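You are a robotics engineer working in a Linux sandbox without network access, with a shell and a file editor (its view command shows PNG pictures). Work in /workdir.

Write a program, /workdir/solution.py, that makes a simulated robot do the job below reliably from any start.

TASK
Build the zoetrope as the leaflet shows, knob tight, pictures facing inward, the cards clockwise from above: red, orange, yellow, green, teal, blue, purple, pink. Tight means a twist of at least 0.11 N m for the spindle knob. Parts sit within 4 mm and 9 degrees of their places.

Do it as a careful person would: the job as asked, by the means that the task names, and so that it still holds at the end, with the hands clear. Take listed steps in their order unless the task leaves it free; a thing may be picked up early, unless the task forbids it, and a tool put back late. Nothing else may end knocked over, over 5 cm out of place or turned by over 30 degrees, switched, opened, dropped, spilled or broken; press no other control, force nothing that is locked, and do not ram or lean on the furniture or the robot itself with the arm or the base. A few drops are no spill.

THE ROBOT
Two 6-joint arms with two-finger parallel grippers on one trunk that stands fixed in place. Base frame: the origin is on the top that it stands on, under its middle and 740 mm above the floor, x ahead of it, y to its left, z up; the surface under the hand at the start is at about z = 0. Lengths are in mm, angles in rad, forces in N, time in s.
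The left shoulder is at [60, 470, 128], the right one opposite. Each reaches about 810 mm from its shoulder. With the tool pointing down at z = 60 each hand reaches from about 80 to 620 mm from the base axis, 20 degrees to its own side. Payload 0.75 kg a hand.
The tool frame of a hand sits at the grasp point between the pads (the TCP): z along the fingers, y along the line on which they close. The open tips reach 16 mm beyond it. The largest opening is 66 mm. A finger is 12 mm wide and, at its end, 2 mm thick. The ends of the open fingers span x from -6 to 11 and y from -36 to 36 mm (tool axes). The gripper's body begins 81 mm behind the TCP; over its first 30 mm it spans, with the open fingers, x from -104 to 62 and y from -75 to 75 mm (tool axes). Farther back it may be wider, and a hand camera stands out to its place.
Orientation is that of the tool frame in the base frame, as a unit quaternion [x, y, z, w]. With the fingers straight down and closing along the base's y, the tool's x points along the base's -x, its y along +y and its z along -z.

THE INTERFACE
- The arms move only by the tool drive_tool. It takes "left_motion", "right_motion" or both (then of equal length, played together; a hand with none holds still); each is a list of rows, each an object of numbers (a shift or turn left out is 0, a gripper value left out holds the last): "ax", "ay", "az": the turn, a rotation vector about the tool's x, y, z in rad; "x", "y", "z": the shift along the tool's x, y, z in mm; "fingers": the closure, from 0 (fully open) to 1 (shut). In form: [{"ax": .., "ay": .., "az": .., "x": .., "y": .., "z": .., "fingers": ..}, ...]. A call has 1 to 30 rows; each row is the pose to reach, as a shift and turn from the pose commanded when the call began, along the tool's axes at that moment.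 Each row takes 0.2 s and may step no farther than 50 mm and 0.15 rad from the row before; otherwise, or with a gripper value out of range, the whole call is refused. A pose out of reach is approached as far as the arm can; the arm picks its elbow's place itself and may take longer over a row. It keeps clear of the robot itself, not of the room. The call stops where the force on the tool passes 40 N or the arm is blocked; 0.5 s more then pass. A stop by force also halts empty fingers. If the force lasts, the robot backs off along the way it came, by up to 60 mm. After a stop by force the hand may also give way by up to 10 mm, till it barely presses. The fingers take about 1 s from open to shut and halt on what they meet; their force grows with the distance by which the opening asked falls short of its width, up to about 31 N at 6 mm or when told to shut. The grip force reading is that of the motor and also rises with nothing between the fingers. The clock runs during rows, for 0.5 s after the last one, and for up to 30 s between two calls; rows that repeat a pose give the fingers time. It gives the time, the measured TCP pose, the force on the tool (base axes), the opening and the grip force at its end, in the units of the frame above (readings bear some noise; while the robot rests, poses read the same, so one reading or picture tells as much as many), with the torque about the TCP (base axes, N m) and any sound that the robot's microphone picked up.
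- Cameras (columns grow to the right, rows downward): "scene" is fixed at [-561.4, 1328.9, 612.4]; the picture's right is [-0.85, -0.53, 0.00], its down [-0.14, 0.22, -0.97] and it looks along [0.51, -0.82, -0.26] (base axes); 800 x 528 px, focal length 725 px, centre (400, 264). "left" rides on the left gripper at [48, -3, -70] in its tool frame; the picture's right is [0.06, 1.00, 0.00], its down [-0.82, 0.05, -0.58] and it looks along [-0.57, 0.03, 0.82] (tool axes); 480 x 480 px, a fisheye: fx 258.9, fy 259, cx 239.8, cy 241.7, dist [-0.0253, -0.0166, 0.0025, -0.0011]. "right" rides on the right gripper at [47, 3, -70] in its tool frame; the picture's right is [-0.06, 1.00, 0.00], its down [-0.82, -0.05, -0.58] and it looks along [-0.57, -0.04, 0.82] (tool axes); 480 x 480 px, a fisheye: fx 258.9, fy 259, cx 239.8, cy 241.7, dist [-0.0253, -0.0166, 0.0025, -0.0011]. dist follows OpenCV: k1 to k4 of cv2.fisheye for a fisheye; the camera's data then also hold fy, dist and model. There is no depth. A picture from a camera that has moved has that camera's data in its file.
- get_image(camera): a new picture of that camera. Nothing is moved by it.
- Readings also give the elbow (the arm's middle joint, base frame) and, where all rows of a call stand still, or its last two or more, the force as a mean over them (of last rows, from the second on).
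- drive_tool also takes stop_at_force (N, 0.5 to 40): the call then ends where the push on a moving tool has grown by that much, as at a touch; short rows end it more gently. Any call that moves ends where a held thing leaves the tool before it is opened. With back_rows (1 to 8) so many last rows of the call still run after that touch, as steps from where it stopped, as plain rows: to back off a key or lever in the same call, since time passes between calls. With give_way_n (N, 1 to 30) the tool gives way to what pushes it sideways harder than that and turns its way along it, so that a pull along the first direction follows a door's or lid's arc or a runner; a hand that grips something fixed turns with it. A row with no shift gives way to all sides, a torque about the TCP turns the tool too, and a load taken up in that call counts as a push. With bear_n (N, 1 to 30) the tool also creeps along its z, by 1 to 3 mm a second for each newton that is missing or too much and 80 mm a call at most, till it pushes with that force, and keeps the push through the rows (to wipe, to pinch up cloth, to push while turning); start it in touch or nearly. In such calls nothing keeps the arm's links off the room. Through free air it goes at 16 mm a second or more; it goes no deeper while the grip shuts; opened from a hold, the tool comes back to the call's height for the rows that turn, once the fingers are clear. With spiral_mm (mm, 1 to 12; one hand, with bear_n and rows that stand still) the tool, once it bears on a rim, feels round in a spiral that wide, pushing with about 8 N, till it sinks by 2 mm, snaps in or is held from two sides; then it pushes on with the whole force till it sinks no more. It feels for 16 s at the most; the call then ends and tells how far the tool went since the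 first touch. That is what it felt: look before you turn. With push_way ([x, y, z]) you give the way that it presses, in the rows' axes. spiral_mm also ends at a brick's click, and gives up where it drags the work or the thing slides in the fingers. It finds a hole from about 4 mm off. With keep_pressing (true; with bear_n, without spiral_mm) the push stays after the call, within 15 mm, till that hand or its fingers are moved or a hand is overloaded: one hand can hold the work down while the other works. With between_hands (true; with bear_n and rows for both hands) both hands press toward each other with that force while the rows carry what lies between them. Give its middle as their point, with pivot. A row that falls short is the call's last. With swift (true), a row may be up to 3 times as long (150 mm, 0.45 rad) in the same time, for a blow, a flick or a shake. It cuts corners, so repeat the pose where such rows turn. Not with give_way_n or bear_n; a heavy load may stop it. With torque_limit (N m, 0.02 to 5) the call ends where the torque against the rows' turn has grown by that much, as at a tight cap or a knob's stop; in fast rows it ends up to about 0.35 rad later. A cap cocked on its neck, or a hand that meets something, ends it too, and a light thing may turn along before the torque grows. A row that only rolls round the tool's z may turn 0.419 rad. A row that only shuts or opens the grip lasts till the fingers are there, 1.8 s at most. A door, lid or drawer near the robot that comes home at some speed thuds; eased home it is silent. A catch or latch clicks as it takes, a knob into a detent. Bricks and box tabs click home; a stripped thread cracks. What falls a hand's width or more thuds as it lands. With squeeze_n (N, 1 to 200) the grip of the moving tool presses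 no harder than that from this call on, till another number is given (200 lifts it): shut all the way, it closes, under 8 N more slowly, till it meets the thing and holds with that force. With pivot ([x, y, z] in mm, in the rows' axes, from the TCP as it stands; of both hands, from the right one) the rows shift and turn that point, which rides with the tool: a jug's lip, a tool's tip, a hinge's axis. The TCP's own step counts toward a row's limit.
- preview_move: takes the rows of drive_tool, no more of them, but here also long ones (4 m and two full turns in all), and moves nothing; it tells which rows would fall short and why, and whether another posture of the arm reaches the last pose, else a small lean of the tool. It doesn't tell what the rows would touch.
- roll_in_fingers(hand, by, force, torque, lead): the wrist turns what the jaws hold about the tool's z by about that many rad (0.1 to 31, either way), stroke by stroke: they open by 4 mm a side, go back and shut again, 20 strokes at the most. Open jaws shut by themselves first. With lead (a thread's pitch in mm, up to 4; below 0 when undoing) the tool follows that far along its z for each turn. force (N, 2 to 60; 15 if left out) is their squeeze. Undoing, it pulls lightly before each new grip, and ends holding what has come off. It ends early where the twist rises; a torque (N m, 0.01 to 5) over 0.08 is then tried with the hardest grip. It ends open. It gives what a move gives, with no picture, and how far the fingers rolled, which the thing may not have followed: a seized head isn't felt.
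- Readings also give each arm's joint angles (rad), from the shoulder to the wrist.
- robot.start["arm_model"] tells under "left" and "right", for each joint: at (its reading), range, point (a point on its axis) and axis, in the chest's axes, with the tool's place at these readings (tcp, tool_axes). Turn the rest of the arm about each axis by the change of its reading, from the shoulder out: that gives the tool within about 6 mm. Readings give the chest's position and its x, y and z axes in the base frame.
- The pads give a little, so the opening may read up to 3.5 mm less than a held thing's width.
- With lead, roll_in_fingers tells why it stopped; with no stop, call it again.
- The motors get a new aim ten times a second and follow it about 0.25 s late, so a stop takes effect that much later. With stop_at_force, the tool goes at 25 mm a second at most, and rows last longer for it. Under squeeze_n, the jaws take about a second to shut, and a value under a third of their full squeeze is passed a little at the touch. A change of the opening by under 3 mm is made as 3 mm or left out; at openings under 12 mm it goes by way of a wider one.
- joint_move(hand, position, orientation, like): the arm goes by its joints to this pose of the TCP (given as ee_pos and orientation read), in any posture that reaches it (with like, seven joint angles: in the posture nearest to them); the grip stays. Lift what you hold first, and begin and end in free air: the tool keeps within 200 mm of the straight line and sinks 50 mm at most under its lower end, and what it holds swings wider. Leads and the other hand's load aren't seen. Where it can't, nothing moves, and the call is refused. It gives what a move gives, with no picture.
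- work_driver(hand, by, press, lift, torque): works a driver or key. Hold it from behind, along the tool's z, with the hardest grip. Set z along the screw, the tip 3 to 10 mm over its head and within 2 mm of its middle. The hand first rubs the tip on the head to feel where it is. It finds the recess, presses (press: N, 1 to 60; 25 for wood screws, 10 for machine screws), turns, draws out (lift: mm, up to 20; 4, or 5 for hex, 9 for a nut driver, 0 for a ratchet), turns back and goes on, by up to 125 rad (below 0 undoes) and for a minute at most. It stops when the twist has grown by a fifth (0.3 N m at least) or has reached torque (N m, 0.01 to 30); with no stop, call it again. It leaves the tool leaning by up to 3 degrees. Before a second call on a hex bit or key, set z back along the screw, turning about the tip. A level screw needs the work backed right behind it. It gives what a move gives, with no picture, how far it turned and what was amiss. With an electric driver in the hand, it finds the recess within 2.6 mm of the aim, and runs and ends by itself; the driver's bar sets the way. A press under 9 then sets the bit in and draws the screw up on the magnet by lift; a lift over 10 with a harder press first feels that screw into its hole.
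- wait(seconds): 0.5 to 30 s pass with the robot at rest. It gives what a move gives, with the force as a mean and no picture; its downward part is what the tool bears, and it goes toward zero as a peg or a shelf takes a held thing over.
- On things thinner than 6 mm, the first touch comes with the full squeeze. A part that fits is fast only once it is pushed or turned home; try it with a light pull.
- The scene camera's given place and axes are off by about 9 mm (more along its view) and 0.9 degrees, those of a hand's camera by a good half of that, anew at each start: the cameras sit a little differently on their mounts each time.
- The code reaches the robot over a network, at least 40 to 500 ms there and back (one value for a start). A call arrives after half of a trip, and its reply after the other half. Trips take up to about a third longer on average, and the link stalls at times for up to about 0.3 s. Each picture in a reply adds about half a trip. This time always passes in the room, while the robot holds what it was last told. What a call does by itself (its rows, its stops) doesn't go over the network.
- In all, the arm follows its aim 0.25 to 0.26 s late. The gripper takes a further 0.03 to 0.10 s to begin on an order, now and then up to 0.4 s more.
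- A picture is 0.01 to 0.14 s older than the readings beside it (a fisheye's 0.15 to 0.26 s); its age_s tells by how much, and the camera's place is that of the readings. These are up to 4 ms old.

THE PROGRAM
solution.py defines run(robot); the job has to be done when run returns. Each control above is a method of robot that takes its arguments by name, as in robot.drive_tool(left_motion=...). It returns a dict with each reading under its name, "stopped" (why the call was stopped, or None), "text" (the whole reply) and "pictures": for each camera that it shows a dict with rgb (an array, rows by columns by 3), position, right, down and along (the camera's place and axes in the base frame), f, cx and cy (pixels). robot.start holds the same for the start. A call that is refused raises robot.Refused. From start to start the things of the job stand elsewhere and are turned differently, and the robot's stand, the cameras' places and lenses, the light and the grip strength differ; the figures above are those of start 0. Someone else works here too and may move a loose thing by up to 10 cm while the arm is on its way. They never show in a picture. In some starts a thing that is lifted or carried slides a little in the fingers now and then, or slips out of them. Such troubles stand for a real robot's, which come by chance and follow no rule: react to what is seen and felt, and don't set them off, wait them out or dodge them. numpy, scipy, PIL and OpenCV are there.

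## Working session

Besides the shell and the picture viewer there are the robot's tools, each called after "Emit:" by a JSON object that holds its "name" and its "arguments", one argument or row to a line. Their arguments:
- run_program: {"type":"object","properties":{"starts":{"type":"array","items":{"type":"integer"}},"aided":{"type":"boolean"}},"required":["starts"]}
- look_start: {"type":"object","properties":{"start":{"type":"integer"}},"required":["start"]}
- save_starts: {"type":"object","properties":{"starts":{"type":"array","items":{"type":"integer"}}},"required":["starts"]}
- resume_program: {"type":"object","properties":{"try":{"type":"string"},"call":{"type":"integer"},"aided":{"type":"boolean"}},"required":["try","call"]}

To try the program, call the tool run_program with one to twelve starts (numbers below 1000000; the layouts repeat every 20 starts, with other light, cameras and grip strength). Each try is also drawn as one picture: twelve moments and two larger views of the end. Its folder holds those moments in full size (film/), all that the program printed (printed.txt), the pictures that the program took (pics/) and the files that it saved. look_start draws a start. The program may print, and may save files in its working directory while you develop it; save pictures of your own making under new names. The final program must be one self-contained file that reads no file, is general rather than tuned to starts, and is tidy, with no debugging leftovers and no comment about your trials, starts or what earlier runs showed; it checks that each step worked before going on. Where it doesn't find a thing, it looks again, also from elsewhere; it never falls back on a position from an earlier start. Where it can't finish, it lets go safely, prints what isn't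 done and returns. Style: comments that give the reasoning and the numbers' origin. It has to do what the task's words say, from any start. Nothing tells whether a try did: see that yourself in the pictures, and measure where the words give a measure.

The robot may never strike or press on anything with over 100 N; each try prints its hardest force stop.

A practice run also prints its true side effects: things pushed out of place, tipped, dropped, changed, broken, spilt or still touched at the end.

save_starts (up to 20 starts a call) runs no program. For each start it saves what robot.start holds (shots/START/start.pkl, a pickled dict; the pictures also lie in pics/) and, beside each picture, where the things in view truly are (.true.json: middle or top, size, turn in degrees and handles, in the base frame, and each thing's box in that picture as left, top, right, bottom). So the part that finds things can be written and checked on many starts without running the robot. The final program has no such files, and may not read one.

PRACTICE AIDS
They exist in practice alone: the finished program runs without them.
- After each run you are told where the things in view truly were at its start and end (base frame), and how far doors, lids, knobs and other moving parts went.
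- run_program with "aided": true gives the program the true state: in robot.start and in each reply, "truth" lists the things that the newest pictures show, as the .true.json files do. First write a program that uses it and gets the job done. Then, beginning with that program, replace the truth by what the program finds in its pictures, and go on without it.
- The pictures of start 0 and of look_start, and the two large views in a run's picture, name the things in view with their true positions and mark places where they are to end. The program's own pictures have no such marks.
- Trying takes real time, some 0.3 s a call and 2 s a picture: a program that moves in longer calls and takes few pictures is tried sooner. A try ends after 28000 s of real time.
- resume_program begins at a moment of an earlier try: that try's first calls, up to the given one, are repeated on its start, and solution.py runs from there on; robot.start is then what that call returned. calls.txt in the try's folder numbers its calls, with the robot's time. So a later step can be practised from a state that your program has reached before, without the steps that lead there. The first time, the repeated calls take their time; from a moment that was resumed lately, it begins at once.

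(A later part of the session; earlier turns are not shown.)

Emit:
{"name": "run_program", "arguments": {
  "starts": [1,11],
  "aided": true
}}

```text
start 1: the program ran to its end; ended at 107 s after 97 calls; force stops 0; side effects: none; picture: runs/006_start1/film.png
truly, at the start (base frame, mm): bearing collar middle [135.0, -113.0, 8.0], turned 36.0 degrees; slotted turntable middle [264.0, 150.0, 22.0], turned -115.0 degrees; red picture card middle [433.0, 161.0, 49.0], turned -90.0 degrees; orange picture card middle [348.0, -199.0, 49.0], turned -90.0 degrees; yellow picture card middle [433.0, -184.0, 49.0], turned -90.0 degrees; green picture card middle [433.0, 91.0, 49.0], turned -90.0 degrees; teal picture card middle [348.0, -284.0, 49.0], turned -90.0 degrees; blue picture card middle [433.0, -324.0, 49.0], turned -90.0 degrees; purple picture card middle [433.0, 231.0, 49.0], turned -90.0 degrees; pink picture card middle [433.0, -254.0, 49.0], turned -90.0 degrees; spindle knob middle [275.0, -103.0, 14.0], turned 178.0 degrees; spindle stand middle [358.0, -49.0, 45.0], turned -90.0 degrees; zoetrope kit board middle [348.0, -49.0, 13.0], turned -90.0 degrees; zoetrope leaflet middle [653.0, -136.0, 133.0], turned -94.0 degrees
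truly, at the end (base frame, mm): bearing collar middle [135.0, -113.0, 8.0], turned 36.0 degrees; slotted turntable middle [358.0, -50.0, 40.0], turned -128.0 degrees; red picture card middle [433.0, 161.0, 49.0], turned -90.0 degrees; orange picture card middle [348.0, -199.0, 49.0], turned -90.0 degrees; yellow picture card middle [433.0, -184.0, 49.0], turned -90.0 degrees; green picture card middle [433.0, 91.0, 49.0], turned -90.0 degrees; teal picture card middle [348.0, -284.0, 49.0], turned -90.0 degrees; blue picture card middle [433.0, -324.0, 49.0], turned -90.0 degrees; purple picture card middle [433.0, 231.0, 49.0], turned -90.0 degrees; pink picture card middle [433.0, -254.0, 49.0], turned -90.0 degrees; spindle knob middle [275.0, -103.0, 14.0], turned 178.0 degrees; spindle stand middle [359.0, -49.0, 45.0], turned -90.0 degrees; zoetrope kit board middle [348.0, -49.0, 13.0], turned -90.0 degrees; zoetrope leaflet middle [653.0, -136.0, 133.0], turned -94.0 degrees
 1.2 -0.8 -0.1] pred [-1.5  0.6  7.8] False F [1.7 2.1 1.1] w 45.4 id False
CHECKPOINT b call 56 t 59.2
left goal [-84. 199. 112.] err [-0.7  1.  -7.3] [0.4 0.6 0.1] pred [-1.4  1.3 -5.5] True F [ 0.6 -0.2  1.2] w 59.9 id 20
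left goal [-84. 199.  62.] err [ 0.5  0.2 -1.8] [ 0.5  0.2 -0. ] pred [ 0.2  0.  -1.4] True F [-0.8 -0.4  1.4] w 59.9 id 21
left goal [-86.1 202.5  39.2] err [-0.4  1.  -1.2] [-0.1 -0.   0.3] pred [ 0.1  0.2 -0.4] True F [1.4 0.  1.9] w 59.9 id 22
28.8
left goal [-86.1 202.5 125.2] err [-2.9  1.9  3.3] [-0.7  0.1 -0.6] pred [-2.8  2.5  0.9] True F [-0.7 -0.4 -2.5] w 28.8 id 24
left goal [  8.    3.6 140.2] err [ 0.2 -0.3 -4.2] [ 0.8 -0.1 -0. ] pred [-0.9 -0.8 -4.1] True F [-2.2  5.  -1.8] w 28.8 id 25
left goal [  8.    3.6 127.2] err [ 0.6 -1.7  5.2] [ 0.2 -0.3 -0.2] pred [ 0.7 -1.9  5.5] True F [ 1.5 -4.3  0.6] w 28.8 id 26
left goal [  8.    3.6 120.2] err [-0.6 -2.   1.7] [-0.4 -0.2 -0.1] pred [-0.7 -1.8  1.5] True F [ 2.  -3.7  0.7] w 28.8 id 27
CHECKPOINT c call 80 t 85.3
    [81 drive_tool 88s] stopped in row 4 (left hand): the force on the tool changed by as much as was asked; the commanded pose now lies on the row's line, as far along as the tool got stopped in row 4 (left hand): the force on the tool changed by as much as was asked; the commanded pose now lies on the row's line, as far along as the tool got
left goal [  8.    3.6 110.2] err [ 1.  -3.3  3.3] [-0.7 -0.3 -0.2] pred [ 0.8 -3.4  3.8] True F [ 1.6 -0.9  1.2] w 28.8 id 28
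left goal [  8.    3.6 100.2] err [ 0.7 -3.4 13.3] [-1.2 -0.8  0.1] pred [ 0.7 -3.2 13.3] True F [ 1.4 -2.6  8.2] w 28.8 id 29
    [87 drive_tool 94s] stopped in row 10 (left hand): the force on the tool changed by as much as was asked; the commanded pose now lies on the row's line, as far along as the tool got stopped in row 10 (left hand): the force on the tool changed by as much as was asked; the commanded pose now lies on the row's line, as far along as the tool got
left goal [ 8.   3.6 73.2] err [ 3.  -5.2 27.2] [-2.5 -1.6 -0.3] pred [ 3.6 -4.7 27. ] True F [-1.7  3.  -0.3] w 28.3 id 30
55.3
left goal [  8.    3.6 145.2] err [ 0.5 -0.6  6.9] [-0.6  0.   0. ] pred [1.4 0.1 5.7] True F [-0.4  1.  -1.8] w 55.3 id 31
left goal [-100.  280.  200.] err [-1.5 -0.6  7.4] [-1.2 -0.7  0.2] pred [-1.5 -0.6  7.4] False F [ 1.4 -3.1  0.7] w 55.3 id False
right goal [ 10.   0. 150.] err [ 0.2 -1.2 -8.3] [-0.8  0.3  0. ] pred [ 0.1 -1.1 -8.9] True F [-3.6 -4.1 -1.2] w 45.4 id 32
CHECKPOINT d call 97 t 107.0

start 11: the program ran to its end; ended at 109 s after 97 calls; force stops 0; side effects: none; picture: runs/006_start11/film.png
truly, at the start (base frame, mm): bearing collar middle [225.0, -174.0, 15.0], turned 48.0 degrees; slotted turntable middle [309.0, 198.0, 22.0], turned -5.0 degrees; red picture card middle [433.0, 161.0, 49.0], turned -90.0 degrees; orange picture card middle [348.0, -199.0, 49.0], turned -90.0 degrees; yellow picture card middle [433.0, -184.0, 49.0], turned -90.0 degrees; green picture card middle [433.0, 91.0, 49.0], turned -90.0 degrees; teal picture card middle [348.0, -284.0, 49.0], turned -90.0 degrees; blue picture card middle [433.0, -324.0, 49.0], turned -90.0 degrees; purple picture card middle [433.0, 231.0, 49.0], turned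 -90.0 degrees; pink picture card middle [433.0, -254.0, 49.0], turned -90.0 degrees; spindle knob middle [311.0, -176.0, 14.0], turned -86.0 degrees; spindle stand middle [358.0, -49.0, 45.0], turned -90.0 degrees; zoetrope kit board middle [348.0, -49.0, 13.0], turned -90.0 degrees; zoetrope leaflet middle [634.0, -21.0, 133.0], turned -92.0 degrees
truly, at the end (base frame, mm): slotted turntable middle [358.0, -48.0, 56.0], turned -23.0 degrees; red picture card middle [433.0, 161.0, 49.0], turned -90.0 degrees; orange picture card middle [348.0, -199.0, 49.0], turned -90.0 degrees; yellow picture card middle [433.0, -184.0, 49.0], turned -90.0 degrees; green picture card middle [433.0, 91.0, 49.0], turned -90.0 degrees; teal picture card middle [348.0, -284.0, 49.0], turned -90.0 degrees; blue picture card middle [433.0, -324.0, 49.0], turned -90.0 degrees; purple picture card middle [433.0, 231.0, 49.0], turned -90.0 degrees; pink picture card middle [433.0, -254.0, 49.0], turned -90.0 degrees; spindle knob middle [311.0, -176.0, 14.0], turned -86.0 degrees; spindle stand middle [358.0, -48.0, 45.0], turned -90.0 degrees; zoetrope kit board middle [348.0, -49.0, 13.0], turned -90.0 degrees; zoetrope leaflet middle [634.0, -21.0, 133.0], turned -92.0 degrees
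  -0.7  5.6] [ 1.1 -1.2  0.1] pred [-1.  -0.7  5.6] False F [1.8 3.8 0.4] w 45.2 id False
CHECKPOINT b call 56 t 62.7
left goal [-39. 247. 112.] err [-2.2  2.2 -3.7] [ 0.4  0.1 -0.1] pred [-0.8  1.2 -2. ] True F [ 0.4 -0.4  1.5] w 60.0 id 20
left goal [-39. 247.  62.] err [ 1.4  0.4 -1.8] [0.2 0.1 0.5] pred [ 1.3  0.2 -0.7] True F [-0.1 -1.2  1.2] w 60.0 id 21
left goal [-41.7 250.1  39.2] err [-0.7 -0.2 -1.1] [ 0.2  0.3 -0.6] pred [-0.2 -0.4 -0.2] True F [0.3 0.3 1.5] w 60.0 id 22
28.4
left goal [-41.7 250.1 125.2] err [-0.8  1.2  3.7] [-0.1 -0.2  0.3] pred [-1.3  1.2  2.8] True F [ 0.3 -1.1 -3.2] w 28.4 id 24
left goal [  8.    3.6 140.2] err [ 2.2  2.  -7.2] [0.6 0.3 0.4] pred [ 2.1  2.  -7.2] True F [-3.4  5.7 -1.3] w 27.8 id 25
left goal [  8.    3.6 127.2] err [ 1.8 -0.3  1.5] [-0.1 -0.  -0.2] pred [ 1.4 -0.7  0.5] True F [ 4.1 -5.4  0.8] w 27.8 id 26
left goal [  8.    3.6 120.2] err [ 2.6  1.4 -0.3] [ 0.1 -0.2  0.4] pred [2.6 1.1 0.1] True F [-0.8  0.8  1.1] w 27.8 id 27
CHECKPOINT c call 80 t 89.2
    [81 drive_tool 91s] stopped in row 3 (left hand): the force on the tool changed by as much as was asked; the commanded pose now lies on the row's line, as far along as the tool got stopped in row 3 (left hand): the force on the tool changed by as much as was asked; the commanded pose now lies on the row's line, as far along as the tool got
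left goal [  8.    3.6 110.2] err [-0.8  1.9  0.9] [ 0.9  0.6 -0.1] pred [1.6 0.9 1. ] True F [-1.8  3.6 -0.8] w 27.8 id 28
left goal [  8.    3.6 100.2] err [ 0.5 -0.5  7.5] [-0.1  0.1  0.2] pred [ 0.6 -0.1  8. ] True F [ 0.9 -0.8  1.8] w 27.8 id 29
    [87 drive_tool 97s] stopped in row 6 (left hand): the force on the tool changed by as much as was asked; the commanded pose now lies on the row's line, as far along as the tool got stopped in row 6 (left hand): the force on the tool changed by as much as was asked; the commanded pose now lies on the row's line, as far along as the tool got
left goal [ 8.   3.6 73.2] err [-0.4  1.3 27.6] [0.2 0.  0.3] pred [-1.   0.4 25.9] True F [-1.6  3.8 -1.1] w 27.8 id 30
54.8
left goal [  8.    3.6 145.2] err [ 1.4 -0.9  6. ] [0.4 0.  0.5] pred [ 1.1 -0.8  3.9] True F [ 0.1 -0.3 -1.8] w 54.8 id 31
left goal [-100.  280.  200.] err [-1.4  1.1  6.9] [-1.6 -1.1  0.4] pred [-1.4  1.1  6.9] False F [ 1.6 -2.8  0.7] w 54.8 id False
right goal [ 10.   0. 150.] err [-1.1 -1.8 -8. ] [-0.6  0.5 -0.1] pred [-1.2 -2.6 -7.1] True F [-3.9 -5.2 -0.7] w 45.2 id 32
CHECKPOINT d call 97 t 109.3
```

```bash
cd /workdir; ls; wc -l src/*.py devhook.py e1.py dev.py; cat build.sh
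```

```text
__pycache__
all004.pkl
build.sh
dev.py
devhook.py
e1.py
fing.pkl
fing.py
kin0.py
lib.py
mont.py
pics
runs
shots
solution.py
src
start0
sum.py
t1.py
t2.py
t3.py
t4.py
t5.py
t6.py
t7.py
t8.py
t9.py
v
vis0.py
   86 src/p0_head.py
  274 src/p1_view.py
  217 src/p2_arm.py
   59 devhook.py
   46 e1.py
   44 dev.py
  726 total
#!/bin/bash
# usage: build.sh [experiment files...]  (none = final)
cd /workdir; cat src/p*.py > lib.py
if [ $# -eq 0 ]; then cp lib.py solution.py; else cat lib.py devhook.py "$@" > solution.py; fi
python3 -c "import ast;ast.parse(open('solution.py').read())"
```

```bash
cd /workdir; cat src/p0_head.py src/p1_view.py
```

```text
"""Builds the zoetrope in the leaflet's order: collar, turntable, knob, then the eight cards.

The arms are soft and their readings are some millimetres and degrees off, so nothing is aimed by
the readings alone. Every hand picture is located on the grid of the kit board. These fixes
calibrate the arm as the job goes on, and the fingers' outline tells where the camera sits on the
hand. All places are kept in the board frame: its origin lies on the table under the board's
middle, x runs across the board away from the robot, y along it to the left, z up.
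Lengths are in mm and angles in rad unless a name says otherwise.
"""
import cv2
import numpy as np
from scipy import ndimage
from scipy.spatial.transform import Rotation

DEG = np.pi / 180
UP = np.array([0.0, 0.0, 1.0])

# The kit's sizes, measured in hand pictures that were laid flat by the grid.
BOARD_HALF = np.array([130.0, 340.0])
BOARD_TOP = 7.0
PITCH = 20.0                          # of the printed grid
GRID_PHASE = np.array([0.0, 10.0])    # 12 by 33 cells: a line in the middle across, a cell along
STAND_HALF, STAND_TOP = 45.0, 25.0
SPINDLE_TOP, SHOULDER_TOP = 83.0, 71.0    # an 8 mm shaft that ends in 12 mm of M6 thread
COLLAR_R, COLLAR_H = 12.0, 16.0
DISC_R, DISC_H = 72.0, 10.0
HUB_R, HUB_H = 15.0, 30.0
KNOB_R, KNOB_H = 13.3, 14.0
SLOT_R, SLOT_HALF = 62.0, 13.0
CARD_HALF, CARD_H, CARD_TOP = 22.0, 80.0, 89.0
HOLDER_HALF, HOLDER_TOP = np.array([7.0, 28.0]), 25.0
DISC_TOP = STAND_TOP + COLLAR_H + DISC_H    # once the turntable is on the spindle


class Trouble(Exception):
    """A step did not work."""


def rot(v):
    """The matrix of a rotation vector."""
    return cv2.Rodrigues(np.asarray(v, float))[0]


def rotvec(R):
    return Rotation.from_matrix(R).as_rotvec()


def about_z(angle):
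    return rot(UP * angle)


def unit(v):
    return v / (np.linalg.norm(v, axis=-1, keepdims=True) + 1e-12)


def heading(angle):
    """Level unit vectors at these angles from the board's x."""
    angle = np.asarray(angle, float)
    return np.stack([np.cos(angle), np.sin(angle), 0 * angle], -1)


def wrap(angle, period=2 * np.pi):
    return (angle + period / 2) % period - period / 2


def at_height(p, z):
    return np.array([p[0], p[1], z], float)


def hand_down(yaw, lean=0.0):
    """Tool axes with the fingers down. The camera looks toward heading(yaw); a positive lean
    swings the fingertips that way too, about the line on which the fingers close."""
    return about_z(yaw) @ np.diag([-1.0, 1.0, -1.0]) @ rot([0, -lean, 0])


def robust_step(J, e, scale, stiffness=0.0, offset=0.0):
    """One Gauss-Newton step that ignores residuals well beyond scale. stiffness pulls each
    parameter, which now lies at offset, back to zero."""
    w = 1 / (1 + (e / scale) ** 2) ** 2
    H = J.T @ (J * w[:, None]) + np.diag(stiffness * np.ones(J.shape[1]) + 1e-9)
    return -np.linalg.solve(H, J.T @ (w * e) + stiffness * offset), H


def jacobian(f, x, step=1e-4):
    f0 = f(x)
    return f0, np.stack([(f(x + d) - f0) / step for d in np.eye(len(x)) * step], -1)


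# ---------------------------------------------------------------------------------------------
# Pictures, and where they were taken from
# ---------------------------------------------------------------------------------------------

class View:
    """A fisheye picture with the camera's axes R and place p in some frame."""

    def __init__(self, picture, R=np.eye(3), p=np.zeros(3)):
        self.picture, self.R, self.p = picture, R, p
        self.rgb = np.asarray(picture["rgb"], np.float32)
        self.focal = np.array([picture["f"], picture["fy"]], float)
        self.centre = np.array([picture["cx"], picture["cy"]], float)
        self.dist = np.array(picture["dist"], float)
        self.tool = None        # the hand's pose when the picture was taken
        self.located = False    # whether the grid confirmed the camera's pose
        self.fingers = np.zeros(self.rgb.shape[:2], bool)

    def _bend(self, angle):
        a2, k = angle * angle, self.dist
        return angle * (1 + a2 * (k[0] + a2 * (k[1] + a2 * (k[2] + a2 * k[3]))))

    def pixels(self, points, pose=None):
        R, p = pose or (self.R, self.p)
        local = (np.asarray(points, float) - p) @ R
        radius = np.hypot(local[..., 0], local[..., 1]) + 1e-12
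        angle = np.minimum(np.arctan2(radius, local[..., 2]), 1.45)
        return local[..., :2] * (self._bend(angle) / radius)[..., None] * self.focal + self.centre

    def own_rays(self, pixels):
        """Lines of sight in the camera's own axes."""
        m = (np.asarray(pixels, float) - self.centre) / self.focal
        radius = np.hypot(m[..., 0], m[..., 1]) + 1e-12
        table = np.linspace(0, 1.45, 600)
        angle = np.interp(radius, self._bend(table), table)
        return np.concatenate([m * (np.sin(angle) / radius)[..., None], np.cos(angle)[..., None]], -1)

    def rays(self, pixels):
        return self.own_rays(pixels) @ self.R.T

    def on_level(self, pixels, z):
        d = self.rays(pixels)
        return self.p + d * ((z - self.p[2]) / np.minimum(d[..., 2], -1e-3))[..., None]

    def sees(self, points):
        """Whether these points lie inside the lens's circle and are not behind a finger."""
        px = self.pixels(points)
        inside = (np.linalg.norm(px - self.centre, axis=-1) < 262) & (np.abs(px - 239.5) < 237).all(-1)
        index = np.clip(px.round().astype(int), 0, 479)
        return inside & ~self.fingers[index[..., 1], index[..., 0]]

    def colours(self, points):
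        return sample(self.rgb, self.pixels(points))


def sample(image, pixels):
    """The image between its pixels, at an array of (column, row)."""
    shape = pixels.shape[:-1]
    flat = pixels.reshape(-1, 2).astype(np.float32)
    padded = np.resize(flat, (-(-len(flat) // 512), 512, 2))    # remap wants a modest 2-D map
    out = cv2.remap(image, padded[..., 0], padded[..., 1], cv2.INTER_LINEAR, borderMode=cv2.BORDER_REPLICATE)
    return out.reshape(-1, *image.shape[2:])[:len(flat)].reshape(shape + image.shape[2:])


def smooth(image, sigma):
    return cv2.GaussianBlur(image, (0, 0), sigma)


def shrink(mask, size):
    return cv2.erode(mask.astype(np.uint8), np.ones((size, size))) > 0


# Colours are told by the ratios of their channels, which exposure and shadows leave alone.
def is_board(c):
    return (c[..., 1] > 1.12 * c[..., 0]) & (c[..., 1] > 1.02 * c[..., 2]) & (c[..., 1] > 25) \
        & (c[..., 2] > 0.85 * c[..., 0])


def is_table(c):
    return (c[..., 2] > 1.2 * c[..., 0]) & (c[..., 2] > 1.1 * c[..., 1]) & (c[..., 2] > 45)


def is_wood(c):
    return (c[..., 0] > 1.18 * c[..., 2]) & (c[..., 0] > 1.02 * c[..., 1]) & (c[..., 0] < 1.5 * c[..., 1]) \
        & (c[..., 1] > 1.08 * c[..., 2]) & (c[..., 0] > 70)


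def ridge_points(level, sigma, strength, allowed):
    """Middles of thin bright lines to a fraction of a pixel, and the directions across them."""
    gx, gy, gxx, gyy, gxy = (ndimage.gaussian_filter(level, sigma, order=order)
                             for order in ((0, 1), (1, 0), (0, 2), (2, 0), (1, 1)))
    root = np.hypot((gxx - gyy) / 2, gxy)
    across, along = (gxx + gyy) / 2 - root, (gxx + gyy) / 2 + root
    angle = 0.5 * np.arctan2(2 * gxy, gxx - gyy) + np.pi / 2
    nx, ny = np.cos(angle), np.sin(angle)
    t = -(gx * nx + gy * ny) / np.minimum(across, -1e-9)
    ok = allowed & (across < -strength) & (np.abs(along) < -0.4 * across) \
        & (np.abs(t * nx) <= 0.55) & (np.abs(t * ny) <= 0.55)
    rows, cols = np.nonzero(ok)
    normals = np.c_[nx[ok], ny[ok]]
    return np.c_[cols, rows] + t[ok, None] * normals, normals


def fit_grid(view):
    """Refines the view's rough pose on the board's grid, up to whole cells. Returns the axes, the
    place and their covariance (turn, then shift), or None where too little grid shows."""
    board = shrink(is_board(smooth(view.rgb, 1.5)), 5)
    px, normal = ridge_points(np.log(view.rgb.mean(2) + 8), 1.2, 0.008, board)
    if len(px) < 200:
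        return None
    ray, beside = view.own_rays(px), view.own_rays(px + normal)

    # The plane through the lens and a grid line holds one of the board's axes: that levels the view.
    planes = unit(np.cross(ray, view.own_rays(px + normal[:, ::-1] * [-1, 1])))
    R = view.R
    for scale in (0.15, 0.1, 0.07, 0.05, 0.05):
        turned = planes @ R.T
        along = (np.abs(turned[:, 1]) < np.abs(turned[:, 0])).astype(int)
        e = turned[np.arange(len(px)), along]
        R = rot(robust_step(np.cross(turned, np.eye(3)[along]), e, scale, 3.0, rotvec(R @ view.R.T))[0]) @ R
    keep = (np.abs(e) < 0.2) & ((ray @ R.T)[:, 2] < -0.35)
    if keep.sum() < 200:
        return None
    ray, beside, axis = ray[keep], beside[keep], 1 - along[keep]
    each = np.arange(len(axis))

    # The level is good to a degree only, so the height and phase are first read in small patches.
    d = ray @ R.T
    flat, height = d[:, :2] / -d[:, 2:], view.p[2] - BOARD_TOP
    heights = height + np.arange(-25.0, 25.0)
    seeds = []
    for k in np.linspace(0, len(axis) - 1, 16).astype(int):
        reach = np.linalg.norm(flat - flat[k], axis=1) * height
        waves = np.stack([np.exp(2j * np.pi / PITCH * heights[:, None]
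                                 * (flat[(reach < 45) & (axis == a), a] - flat[k, a])).sum(1) for a in (0, 1)], 1)
        j = np.abs(waves).prod(1).argmax()
        place = GRID_PHASE - np.angle(waves[j]) * PITCH / (2 * np.pi) - heights[j] * flat[k]
        seeds.append((np.abs(waves[j]).prod(), at_height(place, heights[j] + BOARD_TOP), reach))
    seeds.sort(key=lambda seed: -seed[0])

    # From a patch the fit grows outward; its residuals are pixels from the nearest grid line.
    best, level = None, R
    for _, p, reach in [(0, view.p, seeds[0][2])] + seeds[:4]:
        R = view.R if best is None else level
        for radius, scale in ((45, 2), (45, 1), (65, 1), (90, 1), (130, 1), (190, 1), (280, 1), (900, 0.7),
                              (900, 0.5), (900, 0.5)):
            d, d2 = ray @ R.T, beside @ R.T
            t = (BOARD_TOP - p[2]) / d[:, 2]
            hit = p[axis] + d[each, axis] * t
            per_pixel = np.abs(p[axis] + d2[each, axis] * (BOARD_TOP - p[2]) / d2[:, 2] - hit) + 1e-6
            slope = np.eye(3)[axis]
            slope[:, 2] = -d[each, axis] / d[:, 2]
            J = np.c_[np.cross(d * t[:, None], slope), slope] / per_pixel[:, None]
            e = wrap(hit - GRID_PHASE[axis], PITCH) / per_pixel
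            step, H = robust_step(J[reach < radius], e[reach < radius], scale, np.repeat([2e3, 0.01], 3))
            R, p = rot(step[:3]) @ R, p + step[3:]
        share = (np.abs(e) < 0.7).mean()
        if best is None or share > best[0]:
            best = (share, R, p, H, min(((np.abs(e) < 0.7) & (axis == a)).sum() for a in (0, 1)))
        if share > 0.85:
            break
    share, R, p, H, fewest = best
    if share < 0.6 or fewest < 60:
        return None
    p = at_height(view.p[:2] + wrap(p[:2] - view.p[:2], PITCH), p[2])
    return R, p, np.linalg.inv(H)    # as if each point were a pixel off: neighbours err together


def settle_cell(view, expected, spread):
    """Moves the view by whole cells to where the board's outline fits the picture: no green
    outside it, no table inside it. Where no edge shows, the expected place decides."""
    colour = smooth(view.rgb, 1.5)
    ground = []
    for mask in (is_board(colour), is_table(colour)):
        rows, cols = np.nonzero(shrink(mask, 5)[::3, ::3])
        px = 3.0 * np.c_[cols, rows]
        ground.append(view.on_level(px[view.rays(px)[:, 2] < -0.45], BOARD_TOP)[:, :2])
    weight = np.linalg.inv(spread + np.eye(2) * 4)
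    span = np.clip(np.round(4 * np.sqrt(np.diag(spread) + 4) / PITCH), 1, 12).astype(int)
    costs = {}
    for i in range(-span[0], span[0] + 1):
        for j in range(-span[1], span[1] + 1):
            shift = PITCH * np.array([i, j])
            wrong = (np.abs(ground[0] + shift) > BOARD_HALF + 2).any(1).sum() \
                + (np.abs(ground[1] + shift) < BOARD_HALF - 3).all(1).sum()
            off = view.p[:2] + shift - expected[:2]
            costs[i, j] = wrong + 2 * off @ weight @ off
    view.p = view.p + at_height(PITCH * np.array(min(costs, key=costs.get)), 0)


# The outline of the +y finger in the tool frame, with y counted from its inner face at the tip:
# the two corners of the tip, the far inner edge's root, and two points on the near outer edge.
# Triangulated from hand pictures at several openings.
FINGER = np.array([[6.86, -0.07, 15.55], [-1.51, -0.10, 15.55], [-26.45, 6.94, -52.41],
                   [7.87, 1.02, 17.66], [17.91, 23.0, -32.55]])
TIP = np.array([2.7, 0.0, 15.55])    # the middle between the fingertips


def finger_outline(view, mount, width):
    """Pixels along both fingers' outlines and the directions that lead out of the fingers."""
    pixels, normals = [], []
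    for side in (1, -1):
        corners = (FINGER + [0, width / 2, 0]) * [1, side, 1]
        for a, b, t, sign in ((0, 1, np.linspace(0.15, 0.85, 8), 1), (1, 2, np.linspace(0.04, 0.92, 24), 1),
                              (3, 4, np.linspace(0.06, 0.85, 16), -1)):
            points = corners[a] + t[:, None] * (corners[b] - corners[a])
            px = view.pixels(points, mount)
            along = unit(view.pixels(points + 0.001 * (corners[b] - corners[a]), mount) - px)
            pixels.append(px)
            normals.append(along[:, ::-1] * [-1, 1] * side * sign)
    return np.vstack(pixels), np.vstack(normals)


def finger_mask(view, mount, width):
    """The part of the picture that the fingers hide."""
    mask = np.zeros(view.rgb.shape[:2], np.uint8)
    for side in (1, -1):
        corners = (FINGER + [0, width / 2, 0]) * [1, side, 1]
        t = np.linspace(0, 1, 10)[:, None]
        edge = view.pixels(np.vstack([corners[4] + t * (corners[3] - corners[4]), corners[0],
                                      corners[1] + t * (corners[2] - corners[1])]), mount)
        rim = 240 + side * 260
        edge = np.vstack([[rim, edge[0, 1] + 10], edge, [edge[-1, 0], 500], [rim, 500]])
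        cv2.fillPoly(mask, [edge.round().astype(np.int32)], 1)
    return cv2.dilate(mask, np.ones((5, 5))) > 0


def strongest_edges(level, pixels, normals, reach):
    """Along each normal, the pixel where the level rises most steeply, and that rise."""
    t = np.arange(-reach - 1, reach + 1.01, 0.5)
    profile = sample(level, pixels[:, None] + t[:, None] * normals[:, None])
    rise = profile[:, 2:] - profile[:, :-2]
    k, each = rise[:, 1:-1].argmax(1) + 1, np.arange(len(pixels))
    a, b, c = rise[each, k - 1], rise[each, k], rise[each, k + 1]
    fine = np.clip(0.5 * (a - c) / np.minimum(a - 2 * b + c, -1e-6), -1, 1)
    return pixels + (t[k + 1] + 0.5 * fine)[:, None] * normals, np.where((b >= a) & (b >= c), b, 0)


def fit_mount(shots, nominal):
    """The camera's axes and place in the tool frame, from (view, opening) pairs of the empty hand.
    The stated mount is off by some 4 mm and 6 mrad on each axis."""
    def mount(x):
        return rot(x[3:] * 1e-3) @ nominal[0], nominal[1] + x[:3]

    levels = [smooth(view.rgb.mean(2), 0.8) for view, _ in shots]
    view, width = shots[0]
    root, sideways = np.sqrt(levels[0] + 4), np.arange(-11.0, 11.1)
    tries = []
    for dx in np.arange(-12, 12.1, 1.5):
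        for dz in np.arange(-14, 14.1, 2):
            px, normal = finger_outline(view, mount(np.array([dx, 0, dz, 0, 0, 0])), width)
            slope = finger_outline(view, mount(np.array([dx, 1, dz, 0, 0, 0])), width)[0] - px
            px = px + sideways[:, None, None] * slope
            contrast = np.clip(sample(root, px + 3 * normal) - sample(root, px - 3 * normal), -2, 2).sum(1)
            tries.append((contrast.max(), dx, sideways[contrast.argmax()], dz))
    x = np.array(max(tries)[1:] + (0, 0, 0))
    for reach in (8, 5, 3, 2, 2):
        seen = []
        for (view, width), level in zip(shots, levels):
            px, normal = finger_outline(view, mount(x), width)
            edge, rise = strongest_edges(level, px, normal, reach)
            seen.append((view, width, edge, normal, rise > 4))

        def residuals(y):    # in half pixels, the scatter of an edge point
            return np.hstack([2 * ((finger_outline(v, mount(y), w)[0] - edge) * normal).sum(1)[ok]
                              for v, w, edge, normal, ok in seen])

        for _ in range(3):
            e, J = jacobian(residuals, x)
            x = x + robust_step(J, e, 1.5 * reach, np.repeat([4.0, 6.0], 3) ** -2, x)[0]
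    if (np.abs(e) < 1.5).sum() < 50 * len(shots):
        raise Trouble("the fingers' outline is not found in the hand picture")
    return mount(x)
```

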